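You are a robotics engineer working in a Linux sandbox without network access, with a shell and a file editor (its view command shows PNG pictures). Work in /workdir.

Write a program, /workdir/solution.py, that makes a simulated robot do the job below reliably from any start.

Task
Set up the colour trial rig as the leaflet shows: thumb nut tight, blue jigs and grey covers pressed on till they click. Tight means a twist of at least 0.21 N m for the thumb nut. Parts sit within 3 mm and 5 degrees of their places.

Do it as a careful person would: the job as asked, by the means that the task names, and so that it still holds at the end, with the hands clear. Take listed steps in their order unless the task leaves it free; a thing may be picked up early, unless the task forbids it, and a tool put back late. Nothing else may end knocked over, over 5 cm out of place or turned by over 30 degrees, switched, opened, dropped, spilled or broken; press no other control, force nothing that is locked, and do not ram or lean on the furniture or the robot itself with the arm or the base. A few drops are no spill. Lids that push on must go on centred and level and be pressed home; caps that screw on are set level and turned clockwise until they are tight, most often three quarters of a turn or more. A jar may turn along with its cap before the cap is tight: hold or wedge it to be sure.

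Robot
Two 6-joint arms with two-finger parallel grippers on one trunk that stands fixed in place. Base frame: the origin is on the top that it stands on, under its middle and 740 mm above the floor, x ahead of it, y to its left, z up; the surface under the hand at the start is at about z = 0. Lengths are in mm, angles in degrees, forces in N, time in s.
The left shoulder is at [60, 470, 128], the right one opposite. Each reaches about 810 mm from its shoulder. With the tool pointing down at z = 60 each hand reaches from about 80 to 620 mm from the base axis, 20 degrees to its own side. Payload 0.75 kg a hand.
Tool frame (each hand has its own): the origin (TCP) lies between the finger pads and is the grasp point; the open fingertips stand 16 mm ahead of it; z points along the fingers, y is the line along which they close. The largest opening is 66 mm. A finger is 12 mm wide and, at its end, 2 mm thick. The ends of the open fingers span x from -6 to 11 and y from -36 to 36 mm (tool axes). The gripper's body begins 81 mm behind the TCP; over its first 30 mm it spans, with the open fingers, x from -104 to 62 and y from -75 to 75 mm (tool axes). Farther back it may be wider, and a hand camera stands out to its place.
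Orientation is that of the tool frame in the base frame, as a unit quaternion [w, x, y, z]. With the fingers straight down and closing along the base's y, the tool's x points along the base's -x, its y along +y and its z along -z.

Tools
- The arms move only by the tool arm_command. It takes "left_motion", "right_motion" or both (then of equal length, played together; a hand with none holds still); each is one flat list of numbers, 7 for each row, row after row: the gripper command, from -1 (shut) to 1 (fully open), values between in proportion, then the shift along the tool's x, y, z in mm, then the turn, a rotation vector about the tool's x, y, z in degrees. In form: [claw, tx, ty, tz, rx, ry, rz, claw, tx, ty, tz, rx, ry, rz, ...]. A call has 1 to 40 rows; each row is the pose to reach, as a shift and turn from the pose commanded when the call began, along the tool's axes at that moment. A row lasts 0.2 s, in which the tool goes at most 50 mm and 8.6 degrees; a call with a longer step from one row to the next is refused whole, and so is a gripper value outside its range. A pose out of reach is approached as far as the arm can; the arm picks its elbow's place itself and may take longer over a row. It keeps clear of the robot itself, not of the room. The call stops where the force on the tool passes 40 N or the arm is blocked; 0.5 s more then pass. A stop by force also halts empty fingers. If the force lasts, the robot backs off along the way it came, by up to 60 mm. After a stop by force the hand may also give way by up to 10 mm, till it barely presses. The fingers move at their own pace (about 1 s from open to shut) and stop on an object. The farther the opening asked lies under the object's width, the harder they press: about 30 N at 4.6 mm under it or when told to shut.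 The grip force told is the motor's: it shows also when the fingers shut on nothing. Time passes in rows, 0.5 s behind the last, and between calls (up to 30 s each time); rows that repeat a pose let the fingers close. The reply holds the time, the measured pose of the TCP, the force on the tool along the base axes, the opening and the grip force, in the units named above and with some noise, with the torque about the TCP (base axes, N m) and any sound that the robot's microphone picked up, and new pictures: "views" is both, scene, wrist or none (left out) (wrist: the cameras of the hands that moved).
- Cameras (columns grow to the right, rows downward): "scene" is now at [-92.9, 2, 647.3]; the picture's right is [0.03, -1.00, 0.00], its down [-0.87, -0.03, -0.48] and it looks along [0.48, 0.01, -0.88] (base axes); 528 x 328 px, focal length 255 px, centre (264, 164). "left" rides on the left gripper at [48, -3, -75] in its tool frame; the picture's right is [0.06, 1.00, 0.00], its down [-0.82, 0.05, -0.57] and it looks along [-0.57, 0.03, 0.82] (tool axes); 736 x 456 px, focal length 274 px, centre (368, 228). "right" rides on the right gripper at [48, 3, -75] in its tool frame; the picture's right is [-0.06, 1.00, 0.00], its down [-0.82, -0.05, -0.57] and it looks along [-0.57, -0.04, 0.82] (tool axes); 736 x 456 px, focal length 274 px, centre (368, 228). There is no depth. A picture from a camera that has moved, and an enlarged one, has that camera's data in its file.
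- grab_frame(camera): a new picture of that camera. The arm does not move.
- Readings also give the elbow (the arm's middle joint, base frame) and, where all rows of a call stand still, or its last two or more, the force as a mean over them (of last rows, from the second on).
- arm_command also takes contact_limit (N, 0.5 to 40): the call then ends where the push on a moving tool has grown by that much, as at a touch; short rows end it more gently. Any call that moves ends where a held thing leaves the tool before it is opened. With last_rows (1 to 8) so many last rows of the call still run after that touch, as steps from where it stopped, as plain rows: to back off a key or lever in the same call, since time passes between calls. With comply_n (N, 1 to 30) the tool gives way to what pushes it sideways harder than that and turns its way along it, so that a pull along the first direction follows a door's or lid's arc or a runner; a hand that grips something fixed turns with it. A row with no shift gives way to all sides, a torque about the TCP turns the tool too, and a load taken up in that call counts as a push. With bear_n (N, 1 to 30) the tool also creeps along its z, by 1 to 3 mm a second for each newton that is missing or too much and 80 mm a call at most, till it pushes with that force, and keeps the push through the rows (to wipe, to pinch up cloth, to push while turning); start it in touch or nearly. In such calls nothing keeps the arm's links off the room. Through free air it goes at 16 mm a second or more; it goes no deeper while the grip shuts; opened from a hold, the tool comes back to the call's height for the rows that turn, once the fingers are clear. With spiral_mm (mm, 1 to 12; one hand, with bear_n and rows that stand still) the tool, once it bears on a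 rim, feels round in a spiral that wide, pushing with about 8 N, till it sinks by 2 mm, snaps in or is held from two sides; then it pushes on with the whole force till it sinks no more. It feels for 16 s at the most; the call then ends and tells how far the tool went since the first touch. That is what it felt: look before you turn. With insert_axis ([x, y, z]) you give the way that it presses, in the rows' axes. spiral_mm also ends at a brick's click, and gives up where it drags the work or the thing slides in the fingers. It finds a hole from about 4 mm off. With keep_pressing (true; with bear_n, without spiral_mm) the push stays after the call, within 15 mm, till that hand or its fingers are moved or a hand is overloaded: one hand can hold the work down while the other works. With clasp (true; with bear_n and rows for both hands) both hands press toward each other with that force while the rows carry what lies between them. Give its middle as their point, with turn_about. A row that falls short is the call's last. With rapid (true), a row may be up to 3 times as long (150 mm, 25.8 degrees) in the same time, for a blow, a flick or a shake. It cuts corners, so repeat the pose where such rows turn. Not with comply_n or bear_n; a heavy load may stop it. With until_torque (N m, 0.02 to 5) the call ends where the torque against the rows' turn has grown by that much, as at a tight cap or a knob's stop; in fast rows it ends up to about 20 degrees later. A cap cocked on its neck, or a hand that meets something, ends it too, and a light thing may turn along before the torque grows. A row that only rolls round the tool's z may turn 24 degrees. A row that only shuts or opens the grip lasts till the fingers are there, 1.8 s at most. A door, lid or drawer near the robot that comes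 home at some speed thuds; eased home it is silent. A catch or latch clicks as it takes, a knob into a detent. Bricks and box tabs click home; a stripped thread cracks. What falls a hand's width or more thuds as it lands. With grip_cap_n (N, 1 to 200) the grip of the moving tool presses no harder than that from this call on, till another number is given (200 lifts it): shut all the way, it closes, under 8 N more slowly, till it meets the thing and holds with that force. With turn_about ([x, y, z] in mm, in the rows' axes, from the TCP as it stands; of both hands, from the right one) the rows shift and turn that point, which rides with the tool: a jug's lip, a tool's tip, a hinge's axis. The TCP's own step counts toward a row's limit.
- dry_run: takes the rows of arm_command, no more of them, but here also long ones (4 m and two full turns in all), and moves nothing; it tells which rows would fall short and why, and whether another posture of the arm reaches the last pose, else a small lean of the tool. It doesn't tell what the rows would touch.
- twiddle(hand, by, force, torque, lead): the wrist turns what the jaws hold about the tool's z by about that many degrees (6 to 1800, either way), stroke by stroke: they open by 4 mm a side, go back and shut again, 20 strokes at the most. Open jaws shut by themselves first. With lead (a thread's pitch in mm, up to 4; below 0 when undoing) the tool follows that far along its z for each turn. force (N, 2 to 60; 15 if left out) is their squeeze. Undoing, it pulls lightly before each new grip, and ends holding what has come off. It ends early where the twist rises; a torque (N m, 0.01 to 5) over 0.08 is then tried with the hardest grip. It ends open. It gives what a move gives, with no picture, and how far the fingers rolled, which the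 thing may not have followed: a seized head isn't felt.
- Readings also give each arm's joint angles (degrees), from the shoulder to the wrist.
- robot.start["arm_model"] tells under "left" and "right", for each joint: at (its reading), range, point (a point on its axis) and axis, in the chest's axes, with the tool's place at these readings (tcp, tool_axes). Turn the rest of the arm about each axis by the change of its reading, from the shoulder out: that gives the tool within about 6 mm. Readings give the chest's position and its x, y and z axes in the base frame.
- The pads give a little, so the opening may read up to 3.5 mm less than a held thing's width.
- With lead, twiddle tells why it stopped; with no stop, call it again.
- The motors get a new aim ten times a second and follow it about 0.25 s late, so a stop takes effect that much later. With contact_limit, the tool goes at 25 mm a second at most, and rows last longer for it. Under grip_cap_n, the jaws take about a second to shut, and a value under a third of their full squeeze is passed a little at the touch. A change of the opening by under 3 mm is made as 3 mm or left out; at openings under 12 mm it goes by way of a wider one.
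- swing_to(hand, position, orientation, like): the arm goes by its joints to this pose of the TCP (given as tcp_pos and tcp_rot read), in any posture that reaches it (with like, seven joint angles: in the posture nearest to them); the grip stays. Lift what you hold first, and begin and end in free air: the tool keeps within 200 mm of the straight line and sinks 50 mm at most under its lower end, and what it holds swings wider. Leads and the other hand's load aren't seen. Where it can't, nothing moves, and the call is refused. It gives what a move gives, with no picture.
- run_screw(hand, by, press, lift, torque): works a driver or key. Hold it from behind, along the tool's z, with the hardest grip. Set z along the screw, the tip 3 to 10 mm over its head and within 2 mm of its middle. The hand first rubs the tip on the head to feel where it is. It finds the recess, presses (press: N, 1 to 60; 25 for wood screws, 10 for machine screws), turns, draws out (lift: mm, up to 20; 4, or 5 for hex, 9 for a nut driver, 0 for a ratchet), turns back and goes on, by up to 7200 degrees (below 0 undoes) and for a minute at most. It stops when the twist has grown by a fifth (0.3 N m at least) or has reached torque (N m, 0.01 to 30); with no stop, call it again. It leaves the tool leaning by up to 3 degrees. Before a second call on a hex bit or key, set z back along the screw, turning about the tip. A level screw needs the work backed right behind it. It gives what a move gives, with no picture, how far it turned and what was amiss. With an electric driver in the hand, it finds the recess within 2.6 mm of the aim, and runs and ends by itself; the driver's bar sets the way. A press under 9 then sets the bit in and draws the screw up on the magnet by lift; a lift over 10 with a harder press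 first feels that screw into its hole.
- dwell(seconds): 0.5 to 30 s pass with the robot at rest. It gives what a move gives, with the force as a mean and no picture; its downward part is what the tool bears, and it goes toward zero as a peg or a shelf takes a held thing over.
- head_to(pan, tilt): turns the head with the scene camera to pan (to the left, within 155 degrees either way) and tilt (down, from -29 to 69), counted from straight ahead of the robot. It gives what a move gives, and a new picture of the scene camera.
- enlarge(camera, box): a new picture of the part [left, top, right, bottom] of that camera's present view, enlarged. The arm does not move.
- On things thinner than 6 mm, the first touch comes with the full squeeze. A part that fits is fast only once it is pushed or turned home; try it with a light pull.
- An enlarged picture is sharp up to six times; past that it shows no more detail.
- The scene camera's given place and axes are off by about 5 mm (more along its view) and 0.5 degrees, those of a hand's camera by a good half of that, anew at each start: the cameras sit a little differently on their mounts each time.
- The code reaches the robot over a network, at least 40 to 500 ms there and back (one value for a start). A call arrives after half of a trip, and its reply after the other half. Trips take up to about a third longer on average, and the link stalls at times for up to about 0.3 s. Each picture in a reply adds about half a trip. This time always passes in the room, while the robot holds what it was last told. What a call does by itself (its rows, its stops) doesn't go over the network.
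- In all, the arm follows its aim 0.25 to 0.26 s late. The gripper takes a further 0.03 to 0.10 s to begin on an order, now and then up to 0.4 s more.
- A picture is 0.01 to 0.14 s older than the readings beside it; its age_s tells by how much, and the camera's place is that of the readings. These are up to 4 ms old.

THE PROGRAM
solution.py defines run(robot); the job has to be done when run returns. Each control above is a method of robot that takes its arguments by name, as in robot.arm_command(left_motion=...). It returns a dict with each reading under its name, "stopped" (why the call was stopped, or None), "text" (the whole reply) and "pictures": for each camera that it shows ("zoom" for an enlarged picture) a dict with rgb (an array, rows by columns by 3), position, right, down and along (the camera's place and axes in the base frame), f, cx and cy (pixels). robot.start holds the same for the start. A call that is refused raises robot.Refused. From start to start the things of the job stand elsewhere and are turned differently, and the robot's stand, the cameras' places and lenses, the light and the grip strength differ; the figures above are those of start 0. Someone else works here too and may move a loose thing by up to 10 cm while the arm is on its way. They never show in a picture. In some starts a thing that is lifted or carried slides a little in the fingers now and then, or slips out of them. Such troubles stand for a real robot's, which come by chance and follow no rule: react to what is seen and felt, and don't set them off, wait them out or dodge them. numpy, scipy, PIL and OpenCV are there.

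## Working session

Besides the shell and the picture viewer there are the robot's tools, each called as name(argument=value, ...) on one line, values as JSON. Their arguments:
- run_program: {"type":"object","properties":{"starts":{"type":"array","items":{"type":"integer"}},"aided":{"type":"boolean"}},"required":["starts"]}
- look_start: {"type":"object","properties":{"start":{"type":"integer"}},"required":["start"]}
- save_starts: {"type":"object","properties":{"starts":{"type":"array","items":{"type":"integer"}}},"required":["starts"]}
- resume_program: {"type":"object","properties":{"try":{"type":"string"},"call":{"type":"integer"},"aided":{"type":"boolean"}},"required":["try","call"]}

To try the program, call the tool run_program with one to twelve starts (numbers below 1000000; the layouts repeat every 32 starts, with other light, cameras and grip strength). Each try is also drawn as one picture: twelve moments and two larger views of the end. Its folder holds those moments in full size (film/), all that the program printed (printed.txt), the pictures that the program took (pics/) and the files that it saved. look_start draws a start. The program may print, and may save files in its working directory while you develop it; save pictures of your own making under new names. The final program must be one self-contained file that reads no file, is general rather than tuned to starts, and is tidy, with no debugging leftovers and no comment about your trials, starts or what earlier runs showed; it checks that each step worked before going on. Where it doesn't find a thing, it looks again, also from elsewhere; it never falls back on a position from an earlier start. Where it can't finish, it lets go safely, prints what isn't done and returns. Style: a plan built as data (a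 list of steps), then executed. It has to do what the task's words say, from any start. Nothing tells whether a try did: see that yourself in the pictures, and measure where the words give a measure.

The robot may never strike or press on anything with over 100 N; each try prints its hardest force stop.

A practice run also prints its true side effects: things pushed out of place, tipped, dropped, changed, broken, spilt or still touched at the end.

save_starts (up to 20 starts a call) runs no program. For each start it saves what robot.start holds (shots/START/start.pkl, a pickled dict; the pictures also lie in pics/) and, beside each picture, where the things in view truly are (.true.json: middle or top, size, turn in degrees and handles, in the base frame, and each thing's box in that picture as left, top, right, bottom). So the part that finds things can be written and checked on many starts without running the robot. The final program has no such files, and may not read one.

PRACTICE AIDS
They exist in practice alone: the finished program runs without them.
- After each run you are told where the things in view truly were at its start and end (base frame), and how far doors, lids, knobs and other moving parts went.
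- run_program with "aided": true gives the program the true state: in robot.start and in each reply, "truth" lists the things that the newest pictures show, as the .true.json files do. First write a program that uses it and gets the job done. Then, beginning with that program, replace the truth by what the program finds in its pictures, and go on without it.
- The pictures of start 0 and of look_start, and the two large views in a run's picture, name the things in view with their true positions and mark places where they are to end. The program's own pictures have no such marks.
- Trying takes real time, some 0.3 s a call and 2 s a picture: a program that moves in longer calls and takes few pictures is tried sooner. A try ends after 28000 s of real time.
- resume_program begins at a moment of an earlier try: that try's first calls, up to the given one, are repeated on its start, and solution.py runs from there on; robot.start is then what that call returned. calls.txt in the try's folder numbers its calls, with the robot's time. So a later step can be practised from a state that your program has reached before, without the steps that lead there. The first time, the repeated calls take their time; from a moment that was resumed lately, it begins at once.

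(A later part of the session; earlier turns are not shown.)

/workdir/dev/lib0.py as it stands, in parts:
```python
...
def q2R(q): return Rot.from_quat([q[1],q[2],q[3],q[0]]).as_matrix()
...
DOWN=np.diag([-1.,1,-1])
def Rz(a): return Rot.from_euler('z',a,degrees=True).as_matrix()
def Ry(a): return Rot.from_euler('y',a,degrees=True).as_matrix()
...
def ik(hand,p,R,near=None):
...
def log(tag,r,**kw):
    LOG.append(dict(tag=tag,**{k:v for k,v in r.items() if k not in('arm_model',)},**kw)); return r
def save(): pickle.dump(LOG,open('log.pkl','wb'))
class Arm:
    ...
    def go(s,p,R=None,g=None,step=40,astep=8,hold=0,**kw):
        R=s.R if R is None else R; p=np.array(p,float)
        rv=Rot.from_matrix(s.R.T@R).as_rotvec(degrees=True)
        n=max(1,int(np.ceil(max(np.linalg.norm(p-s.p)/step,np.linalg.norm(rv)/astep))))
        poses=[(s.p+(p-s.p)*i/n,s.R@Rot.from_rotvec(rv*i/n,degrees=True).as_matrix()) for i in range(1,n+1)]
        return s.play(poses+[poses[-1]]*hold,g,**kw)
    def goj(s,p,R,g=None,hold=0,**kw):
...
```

View /tmp/m1.png

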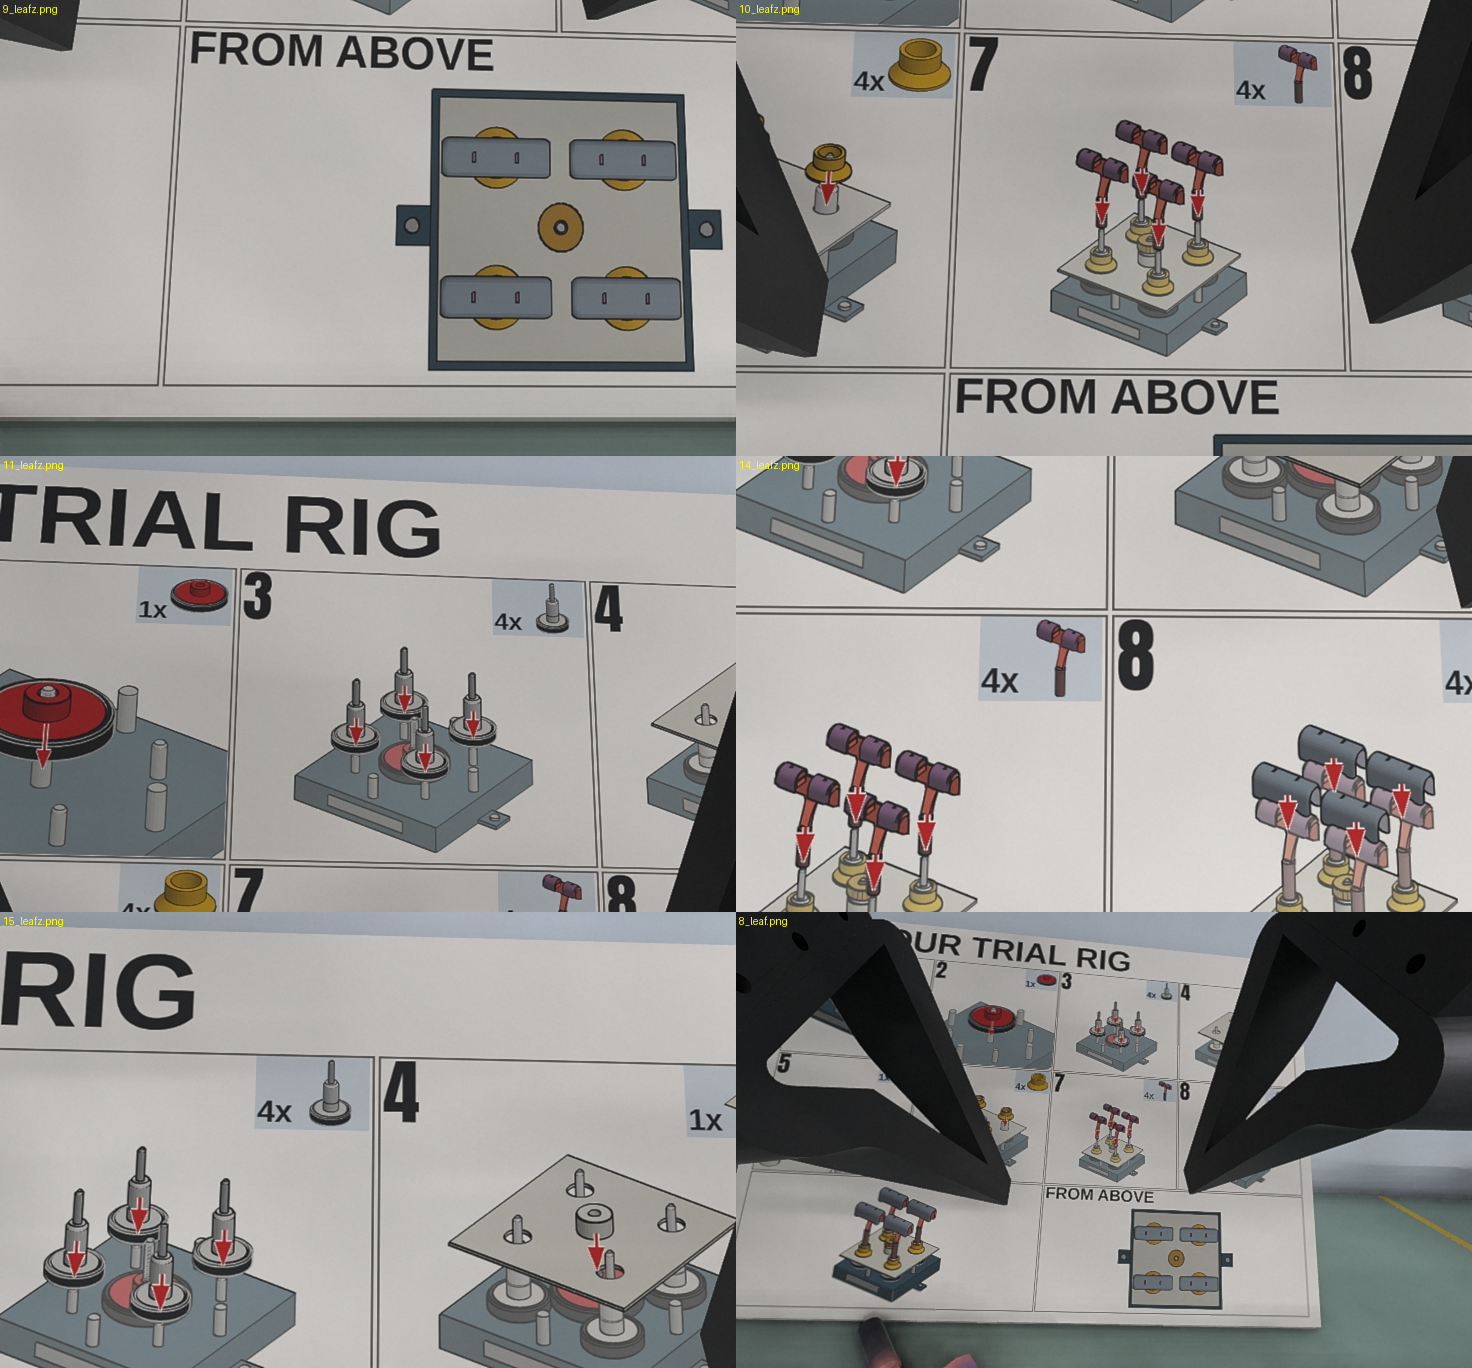

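View /tmp/m2.png

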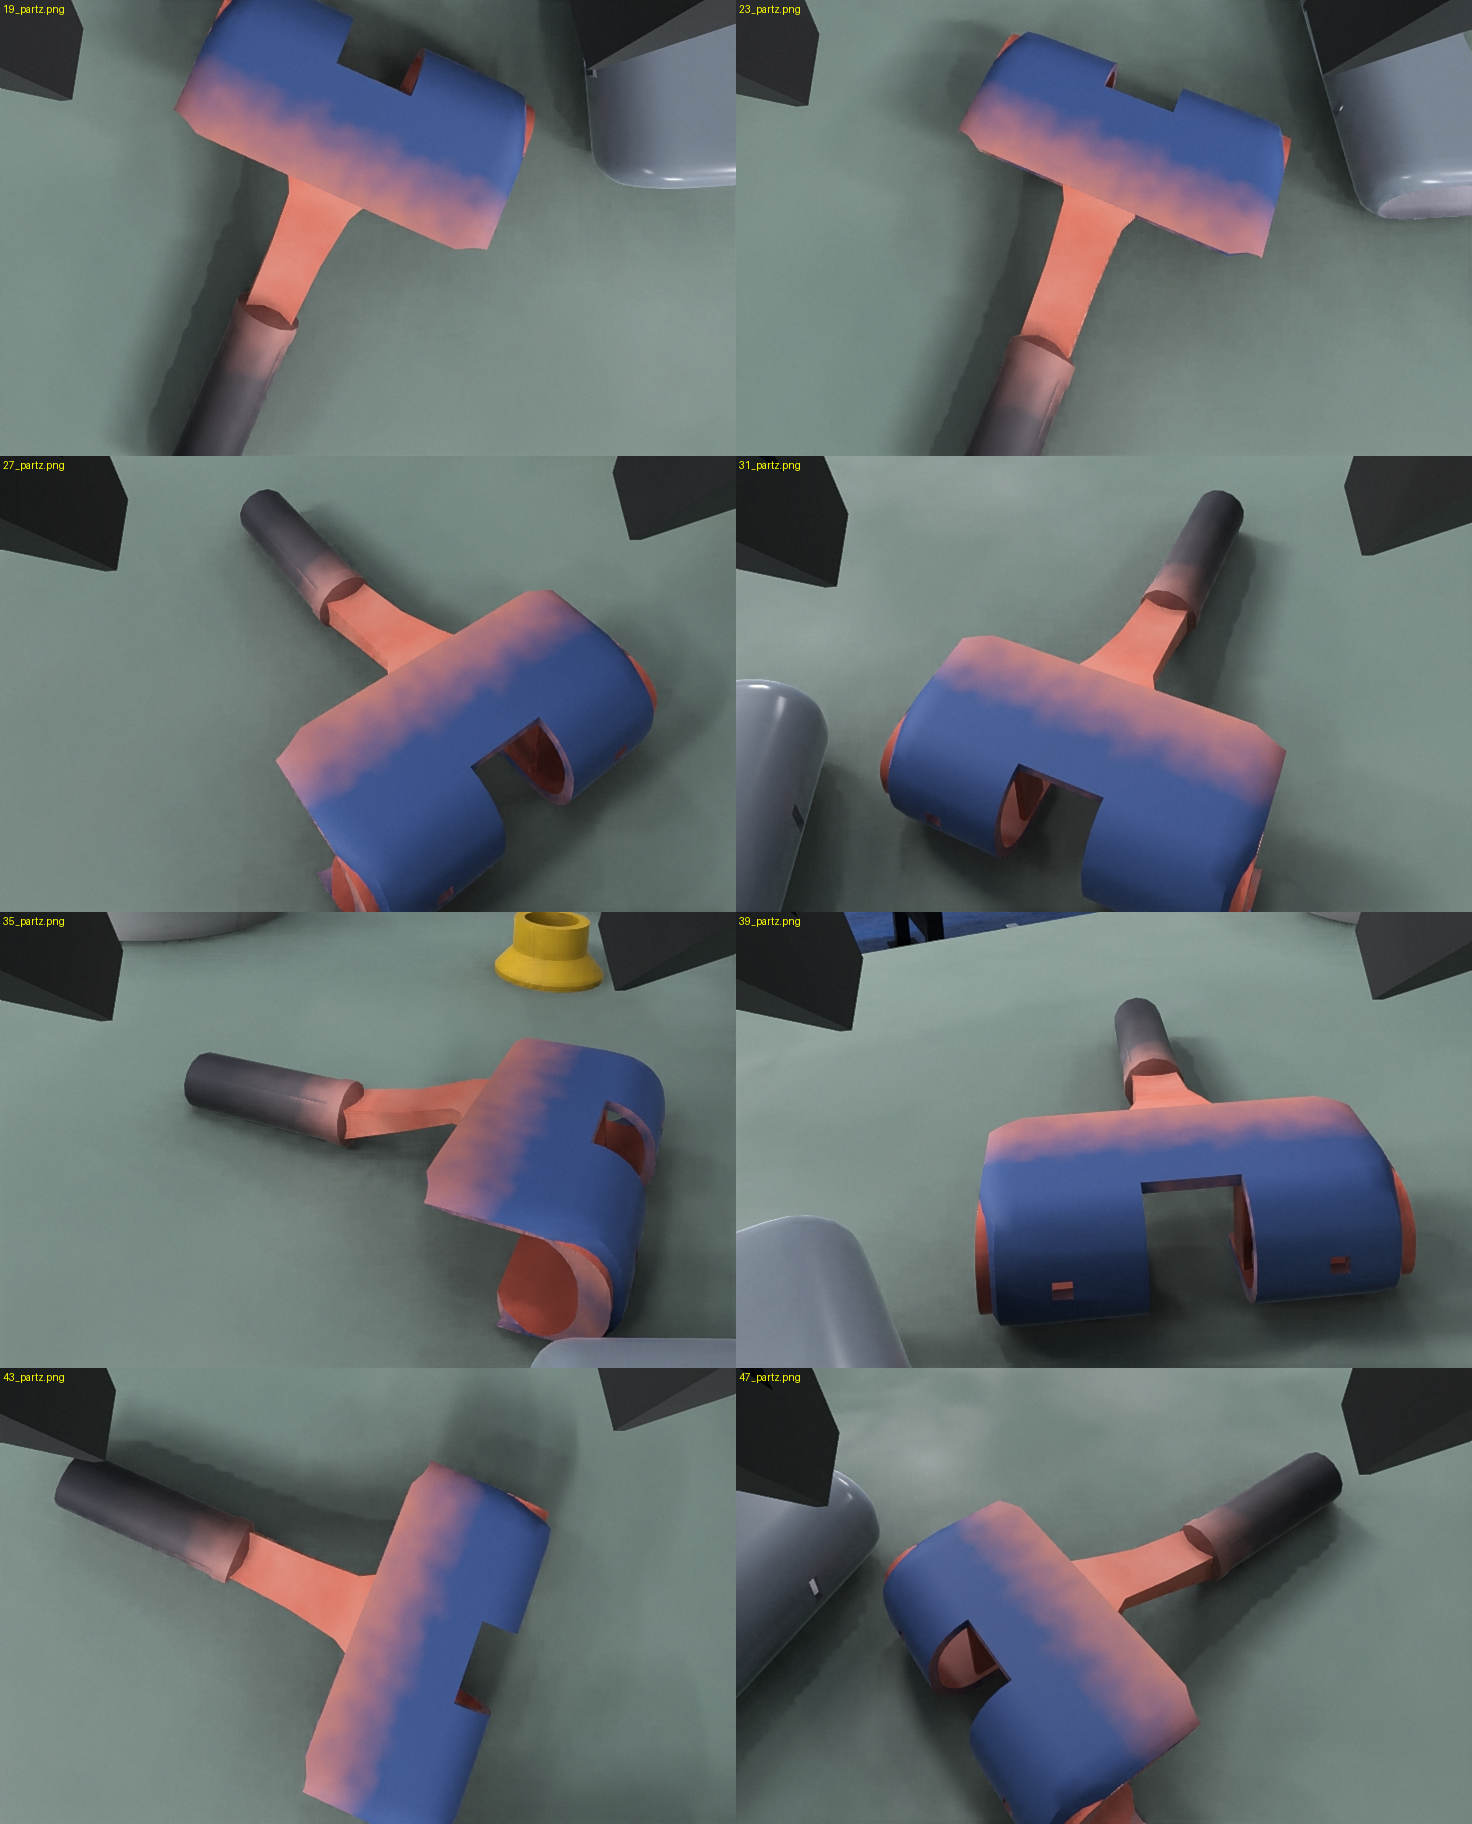

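View /tmp/m3.png

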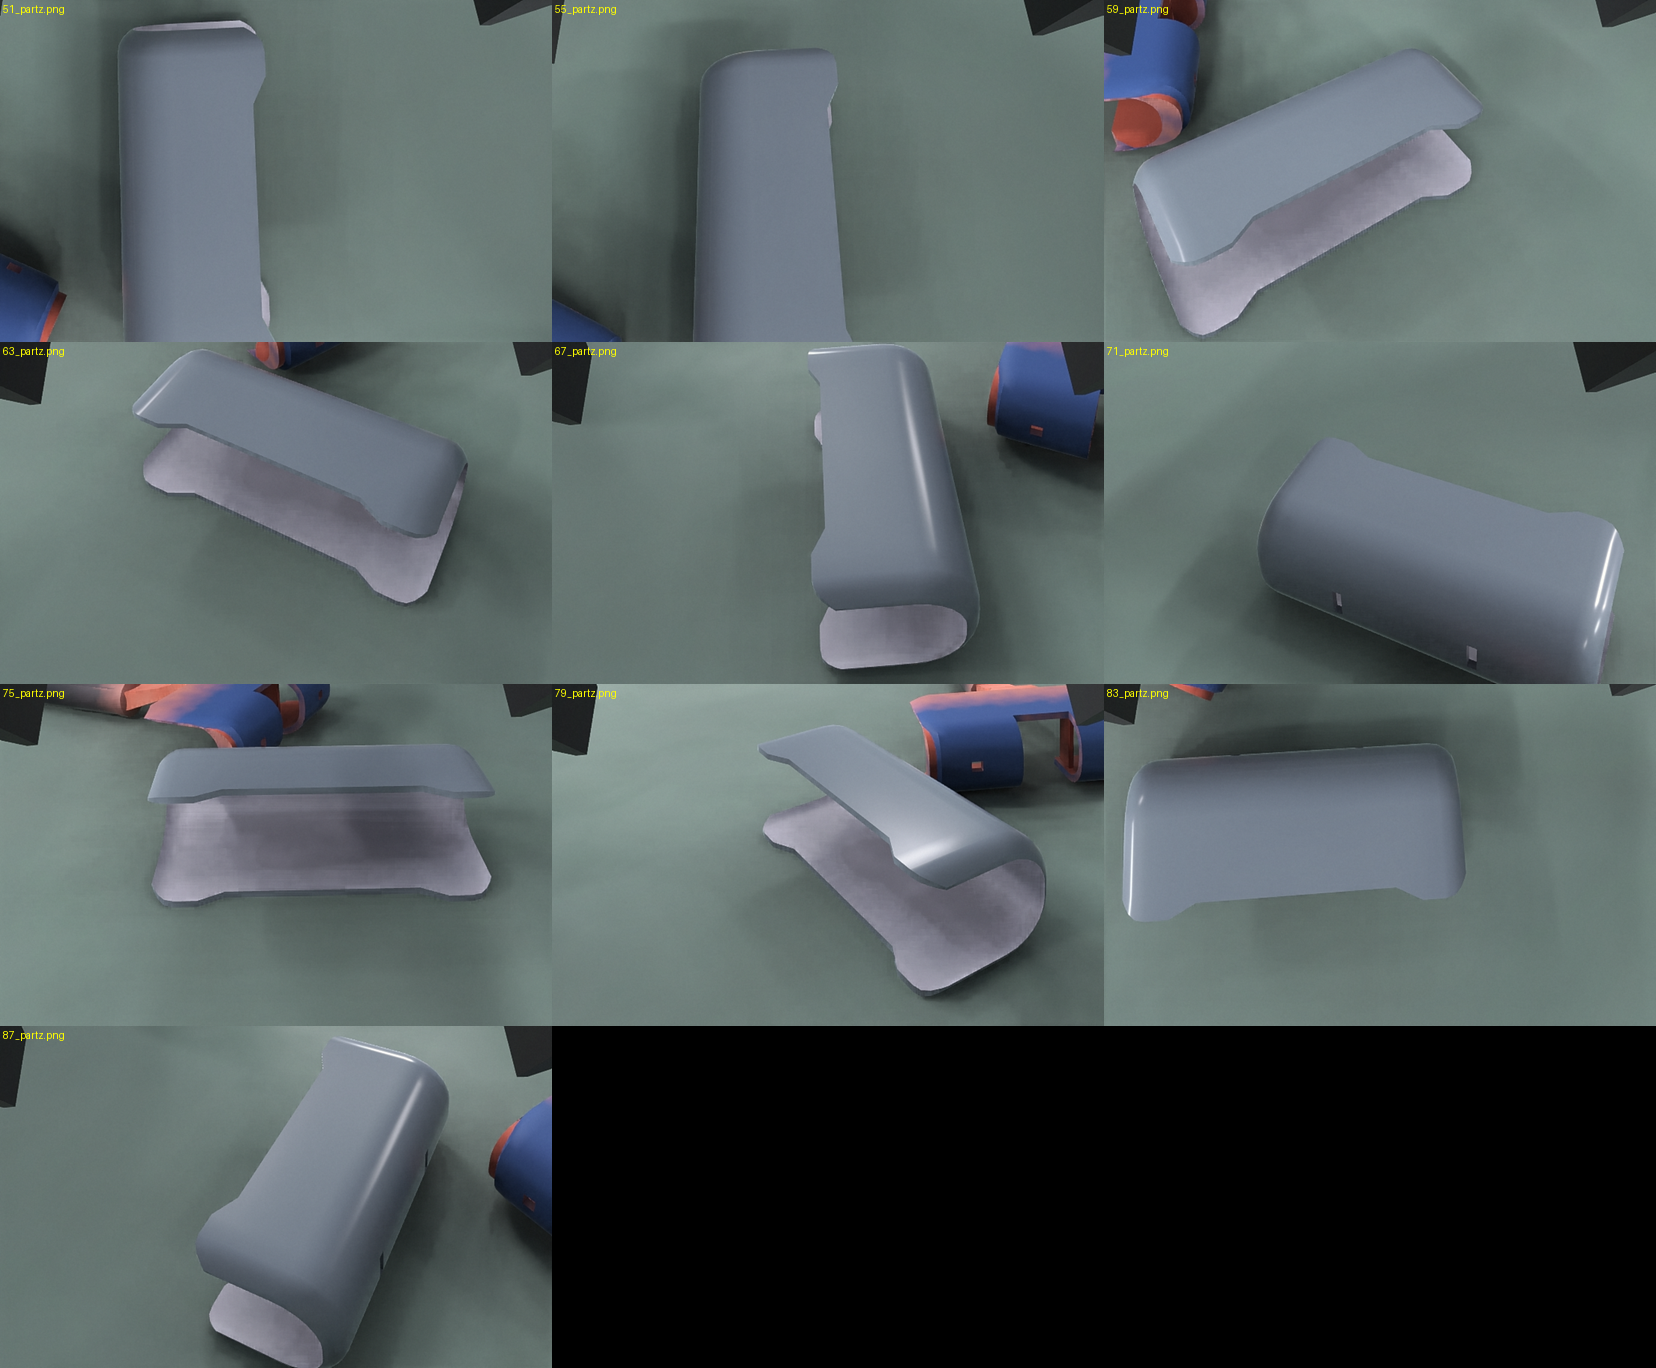

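```bash
cd /workdir; cat >> dev/lib0.py <<'EOF'
def proj(cam,P):
    d=np.array(P)-cam['position']; z=d@cam['along']
    return cam['cx']+cam['f']*(d@cam['right'])/z, cam['cy']+cam['f']*(d@cam['down'])/z, cam['f']/z
def zoom(robot,name,cam,P,half,tag):
    u,v,s=proj(cam,P); H,W=cam['rgb'].shape[:2]; a=max(half*s,W/12); b=a*H/W
    u=np.clip(u,a,W-a); v=np.clip(v,b,H-b)
    return log(tag,robot.enlarge(camera=name,box=[int(u-a),int(v-b),int(u+a),int(v+b)]))
EOF
cat dev/lib0.py > solution.py; cat >> solution.py <<'EOF'
def run(robot):
    log('start',robot.start)
    L=Arm(robot,'left'); A=Arm(robot,'right')
    L.goj([200,520,300],DOWN); A.goj([200,-520,300],DOWN)
    r=log('head',robot.head_to(pan=0,tilt=45)); cam=r['pictures']['scene']
    P=np.array([330,60,250.]); v=P-cam['position']; v[1]=0; v/=np.linalg.norm(v)
    z=np.array([0,1.,0]); 
    R0=np.c_[np.cross(v,z),v,z]
    if R0[2,0]>0: R0=R0@Rz(180)
    A.goj([300,-100,250],Rz(60)@Ry(-60)@DOWN)
    for a,g in ((0,1),(-90,1),(-90,-1),(-180,-1)):
        R=R0@Rz(a); q=ik('right',P,R); print(q)
        A.goj(P,R,g=g,hold=5,tag='pose')
        zoom(robot,'scene',cam,P-[0,75,0],215,'hand')
        zoom(robot,'scene',cam,P-[0,15,0],70,'tip')
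    A.goj([330,-220,200],DOWN)
    for g in (1,0.5,0.2,0,-0.3,-0.6,-0.8,-1):
        r=A.go(A.p,g=g,hold=5,views='wrist',tag='open'); print(g,r['right_gripper_width'])
    # friction: small steps
    p0=A.p.copy()
    for ax in range(3):
        out=[]
        for d in (1,2,3,4,6,8,7,6,5,4,2,0,-2,0):
            p=p0.copy(); p[ax]+=d; r=A.go(p,tag='fr'); out.append((d,*np.round(np.array(r['right_tcp_pos'])-p0,1).tolist()))
        print(ax,out)
    print(r['text'])
    save()
EOF
```

```text
(no output)
```

run_program(starts=[0], aided=true)

```text
start 0: the program ran to its end; ended at 94 s after 67 calls; force stops 0; side effects: none; picture: runs/007_start0/film.png
truly, at the start (base frame, mm): drive wheel middle [228.0, 205.0, 12.0], turned -20.0 degrees; spray shield middle [435.0, 223.0, 10.0], turned -2.0 degrees; wheel spindle middle [300.0, 390.0, 41.0], turned 118.0 degrees; drip cone middle [469.0, -65.0, 10.0], turned -49.0 degrees; wheel spindle middle [138.0, 262.0, 41.0], turned -170.0 degrees; drip cone middle [160.0, -61.0, 10.0], turned 20.0 degrees; wheel spindle middle [109.0, 98.0, 41.0], turned -74.0 degrees; drip cone middle [350.0, -211.0, 10.0], turned 166.0 degrees; wheel spindle middle [614.0, 316.0, 41.0], turned 70.0 degrees; drip cone middle [183.0, 88.0, 10.0], turned -50.0 degrees; thumb nut middle [212.0, 21.0, 8.0], turned 163.0 degrees; trial jig middle [504.0, 87.0, 8.0], turned -43.0 degrees; primed cover middle [259.0, -108.0, 12.0], turned -170.0 degrees; trial jig middle [513.0, -449.0, 8.0], turned 133.0 degrees; primed cover middle [308.0, -461.0, 12.0], turned 0.0 degrees; trial jig middle [109.0, -179.0, 8.0], turned 68.0 degrees
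truly, at the end (base frame, mm): drive wheel middle [228.0, 205.0, 12.0], turned -20.0 degrees; spray shield middle [435.0, 223.0, 10.0], turned -2.0 degrees; wheel spindle middle [300.0, 390.0, 41.0], turned 118.0 degrees; drip cone middle [469.0, -65.0, 10.0], turned -49.0 degrees; wheel spindle middle [138.0, 262.0, 41.0], turned -170.0 degrees; drip cone middle [160.0, -61.0, 10.0], turned 20.0 degrees; wheel spindle middle [109.0, 98.0, 41.0], turned -74.0 degrees; drip cone middle [350.0, -211.0, 10.0], turned 166.0 degrees; wheel spindle middle [614.0, 316.0, 41.0], turned 70.0 degrees; drip cone middle [183.0, 88.0, 10.0], turned -50.0 degrees; thumb nut middle [212.0, 21.0, 8.0], turned 163.0 degrees; trial jig middle [504.0, 87.0, 8.0], turned -43.0 degrees; primed cover middle [259.0, -108.0, 12.0], turned -170.0 degrees; trial jig middle [513.0, -449.0, 8.0], turned 133.0 degrees; primed cover middle [308.0, -461.0, 12.0], turned 0.0 degrees; trial jig middle [109.0, -179.0, 8.0], turned 68.0 degrees
[ 50.73610706  20.41193595  97.05988945 119.43772376  46.61208236
 -83.542898  ]
[  50.73610706   20.41193595   97.05988945  119.43772376   46.61208236
 -173.542898  ]
[  50.73610706   20.41193595   97.05988945  119.43772376   46.61208236
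 -173.542898  ]
[ 50.73610706  20.41193595  97.05988945 119.43772376  46.61208236
  96.457102  ]
1 66.0
0.5 50.0
0.2 40.0
0 33.0
-0.3 23.0
-0.6 13.0
-0.8 6.0
-1 0.0
0 [(1, -1.3, -0.7, -2.7), (2, -1.0, -0.9, -2.6), (3, -0.8, -1.0, -2.5), (4, 0.5, -1.3, -1.3), (6, 2.3, -0.7, 0.8), (8, 4.5, -0.9, 1.0), (7, 4.6, -0.9, 1.1), (6, 4.7, -0.8, 1.1), (5, 4.7, -0.8, 1.1), (4, 4.6, -0.9, 1.1), (2, 2.7, -0.7, -0.5), (0, 0.5, -0.6, -2.9), (-2, -1.6, -0.4, -3.3), (0, -1.7, -0.5, -3.2)]
1 [(1, -1.7, -0.4, -3.1), (2, -1.7, -0.3, -2.9), (3, -1.8, 0.8, -2.1), (4, -1.9, 1.3, -1.7), (6, -2.3, 3.3, -0.8), (8, -1.9, 4.7, 0.7), (7, -1.8, 4.8, 0.8), (6, -1.8, 4.8, 0.9), (5, -1.8, 4.8, 0.9), (4, -1.8, 4.8, 0.8), (2, -1.0, 3.1, 0.6), (0, -0.4, 1.5, -0.2), (-2, -1.0, -1.0, -3.3), (0, -1.1, -1.1, -3.3)]
2 [(1, -1.2, -1.1, -3.1), (2, -1.2, -1.5, -2.4), (3, -1.5, -1.7, -2.1), (4, -1.7, -1.7, -1.1), (6, -2.0, -1.9, -0.5), (8, -1.7, -1.8, 2.2), (7, -1.7, -1.8, 2.5), (6, -1.5, -1.6, 2.7), (5, -1.1, -1.2, 2.6), (4, -0.8, -0.9, 2.6), (2, -0.3, -0.4, 2.2), (0, -0.1, -0.1, 0.3), (-2, 0.1, -0.1, -1.4), (0, -0.2, -0.4, -1.5)]
clock: 93.8
left_tcp_pos: [199.4, 519.9, 297.0]
left_tcp_rot: [0.0, -0.001, 1.0, -0.006]
left_wrist_force: [0.1, 0.4, 1.0]
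left_moment: [-0.02, 0.02, 0.0]
left_gripper_width: 66.0
left_grasp_force: 0.1
left_joint angles: [-20.6, -37.6, 0.0, 109.2, 0.7, 108.7, -20.4]
left_elbow: [-67.1, 422.1, 402.0]
right_tcp_pos: [329.8, -220.4, 198.5]
right_tcp_rot: [-0.001, -0.001, 1.0, 0.003]
right_wrist_force: [1.3, 0.4, -0.8]
right_moment: [0.12, -0.09, 0.0]
right_gripper_width: 0.0
right_grasp_force: 23.3
right_joint angles: [42.6, 1.7, 0.0, 93.7, 0.4, 84.5, 42.4]
right_elbow: [110.2, -424.0, 426.0]
right joints allow a turn about the tool's z of: [130.0, -210.0]
chest position: [-0.0, 0.2, 128.0]
chest axes: [[1.0, 0.0, 0.0], [0.0, 1.0, 0.0], [0.0, 0.0, 1.0]]
head pan, tilt: [0.0, 45.0]
```

```bash
cd /workdir; cat > dev/gridhand.py <<'EOF'
import pickle,sys,cv2
sys.path.insert(0,'dev')
from lib0 import *
L=pickle.load(open('runs/007_start0/log.pkl','rb'))
out=[];tips=[]
for e in L:
    if e['tag'] in('hand','tip'):
        c=e['pictures']['zoom']; p=np.array(e['right_tcp_pos']); R=q2R(e['right_tcp_rot'])
        ax=0 if abs(R[:,0]@c['along'])<0.5 else 1
        if e['tag']=='hand': zs=np.arange(-260,30,0.4); xs=np.arange(-120,120,0.4); st=20
        else: zs=np.arange(-90,25,0.16); xs=np.arange(-60,60,0.16)[:600]+12; st=10
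        Z,X=np.meshgrid(zs,xs); P=p+Z[...,None]*R[:,2]+X[...,None]*R[:,ax]
        u,v,_=proj(c,P)
        im=cv2.remap(c['rgb'],(u-.5).astype('f4'),(v-.5).astype('f4'),cv2.INTER_CUBIC)
        im=(255*(im/255.)**0.55).astype('u1')
        for z in range(int(np.ceil(zs[0]/st))*st,int(zs[-1]),st):
            k=int((z-zs[0])/(zs[1]-zs[0])); im[::4,k]=(255,255,0); cv2.putText(im,str(z),(k,12),0,0.35,(255,0,0))
        for x in range(int(np.ceil(xs[0]/st))*st,int(xs[-1]),st):
            k=int((x-xs[0])/(xs[1]-xs[0])); im[k,::4]=(255,255,0); cv2.putText(im,'xy'[ax]+str(x),(0,k),0,0.35,(255,0,0))
        (out if e['tag']=='hand' else tips).append(im[:600,:718])
cv2.imwrite('/tmp/m1.png',np.vstack([np.hstack([out[0],out[1]]),np.hstack([out[3],tips[2]])])[...,::-1])
cv2.imwrite('/tmp/m2.png',np.hstack([tips[3],tips[1]])[...,::-1])
EOF
python3 dev/gridhand.py
```

```text
Traceback (most recent call last):
  File "/workdir/dev/gridhand.py", line 8, in <module>
    c=e['pictures']['zoom']; p=np.array(e['right_tcp_pos']); R=q2R(e['right_tcp_rot'])
                                        ~^^^^^^^^^^^^^^^^^
KeyError: 'right_tcp_pos'
```

View /tmp/m1.png

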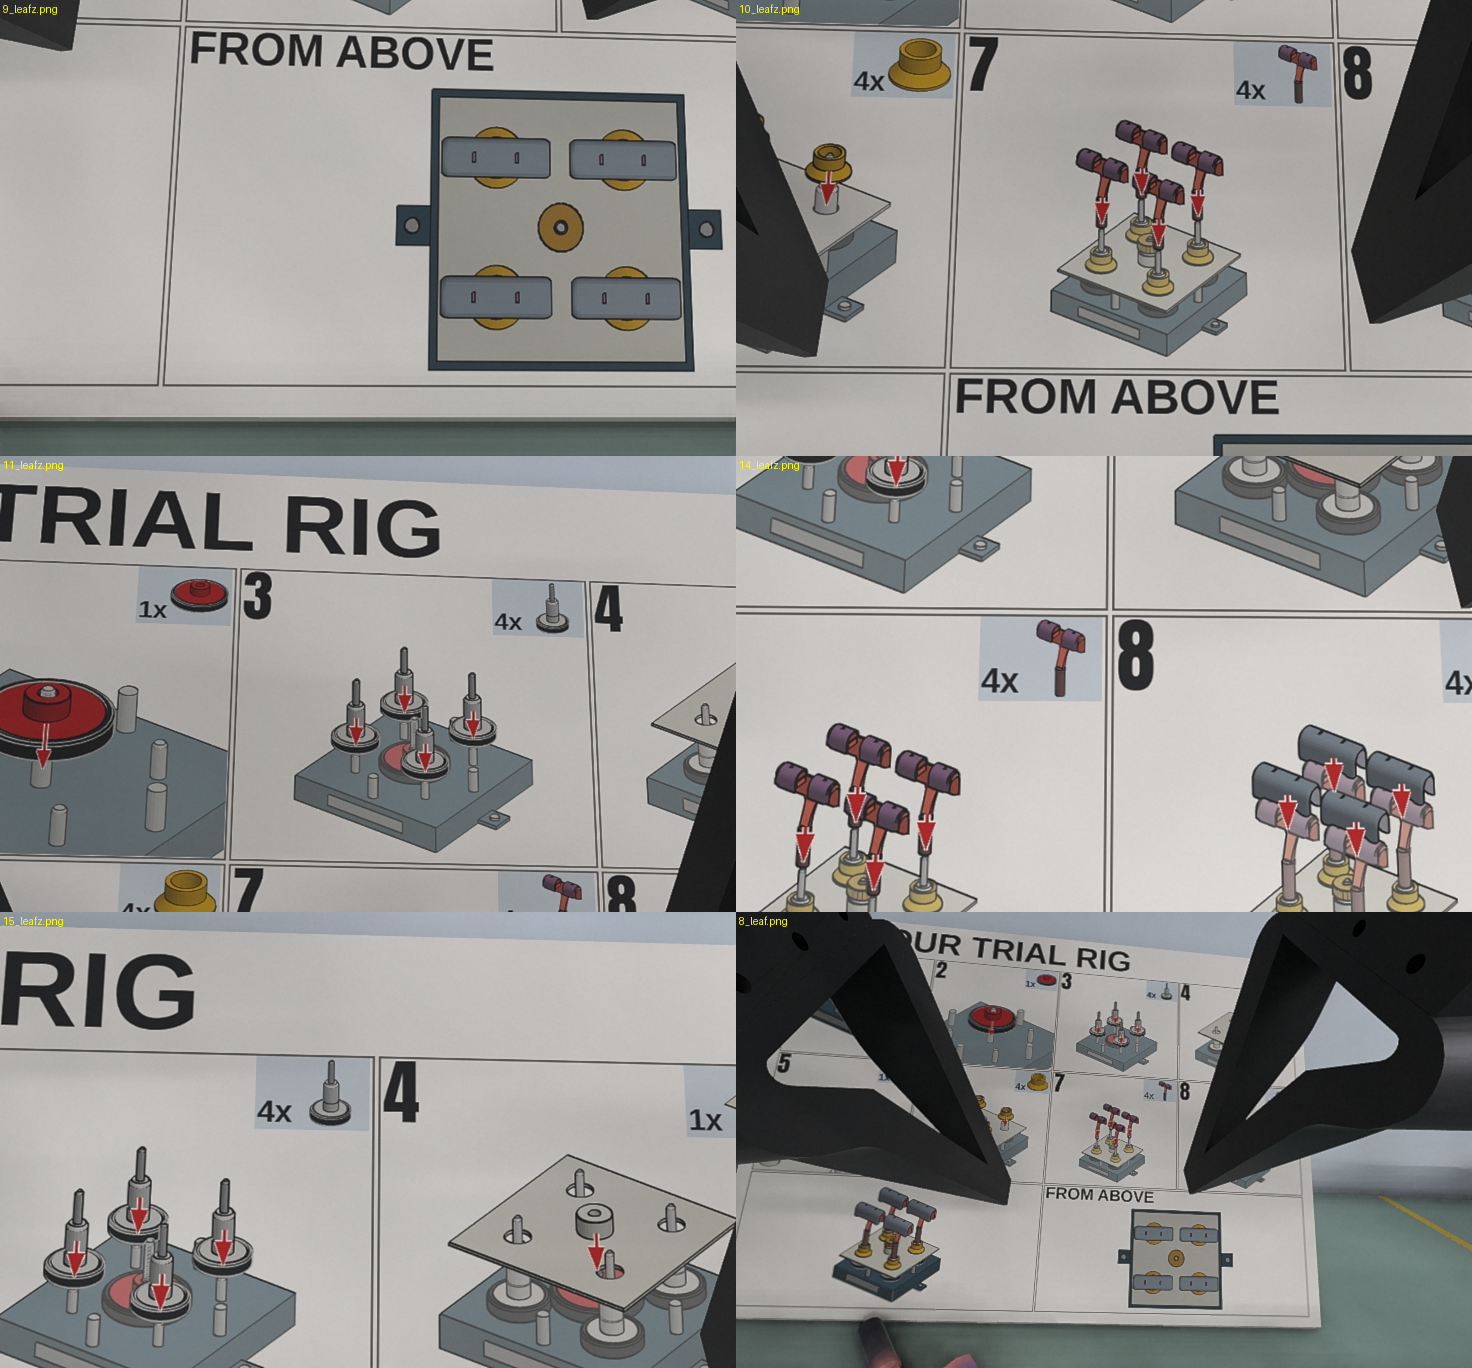

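View /tmp/m2.png

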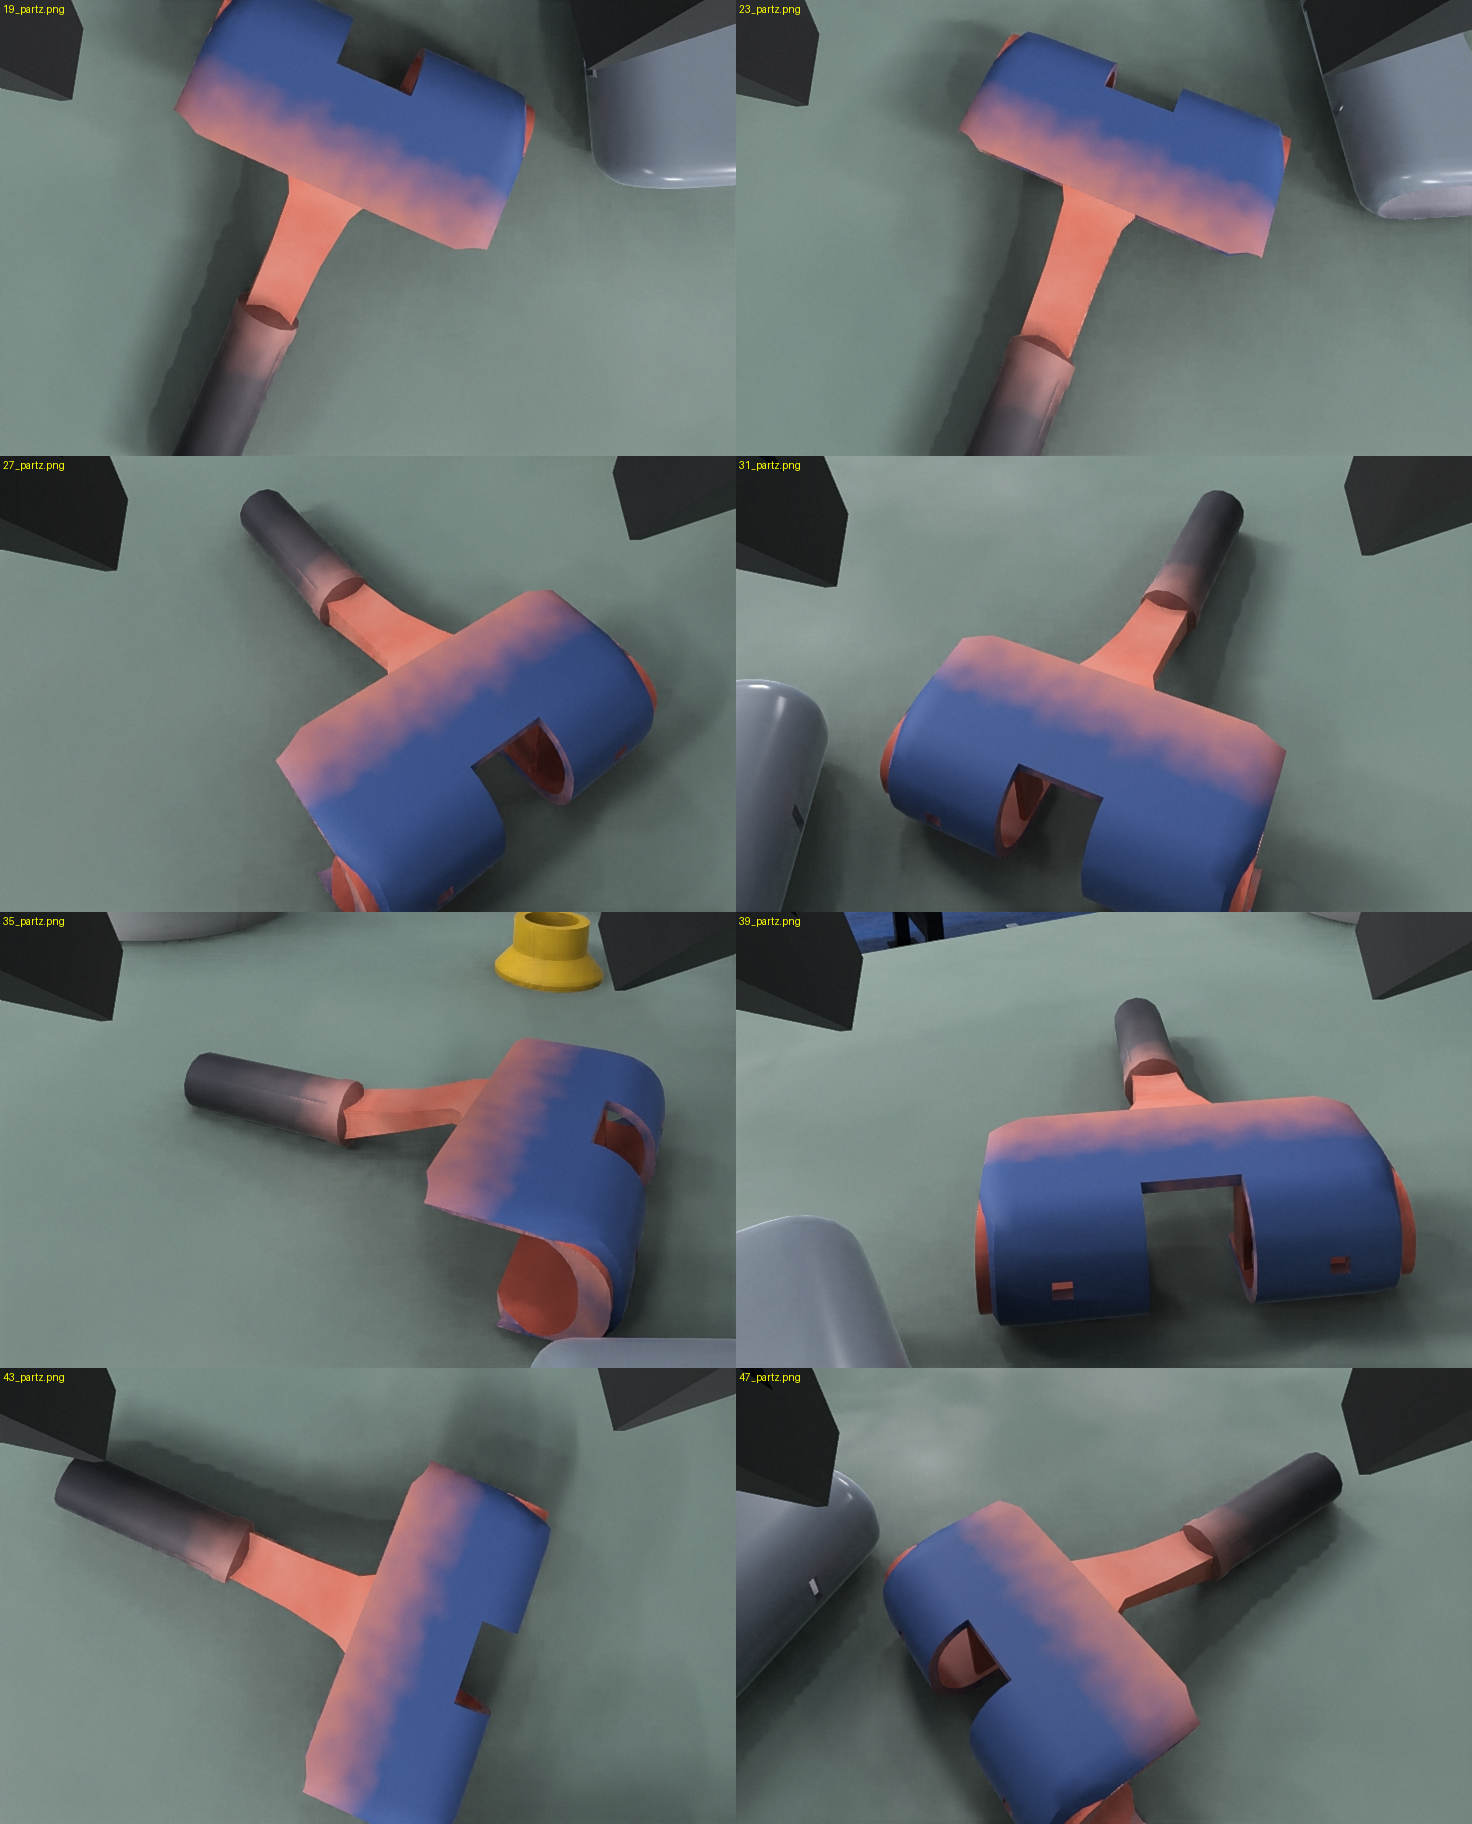

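```bash
cd /workdir; rm -f /tmp/m?.png; sed -i "s/^for e in L:/for e in L:\n    if e['tag']=='pose': last=e/; s/np.array(e\['right_tcp_pos'\]); R=q2R(e\['right_tcp_rot'\])/np.array(last['right_tcp_pos']); R=q2R(last['right_tcp_rot'])/" dev/gridhand.py; python3 dev/gridhand.py && ls /tmp/m?.png
```

```text
/tmp/m1.png
/tmp/m2.png
```

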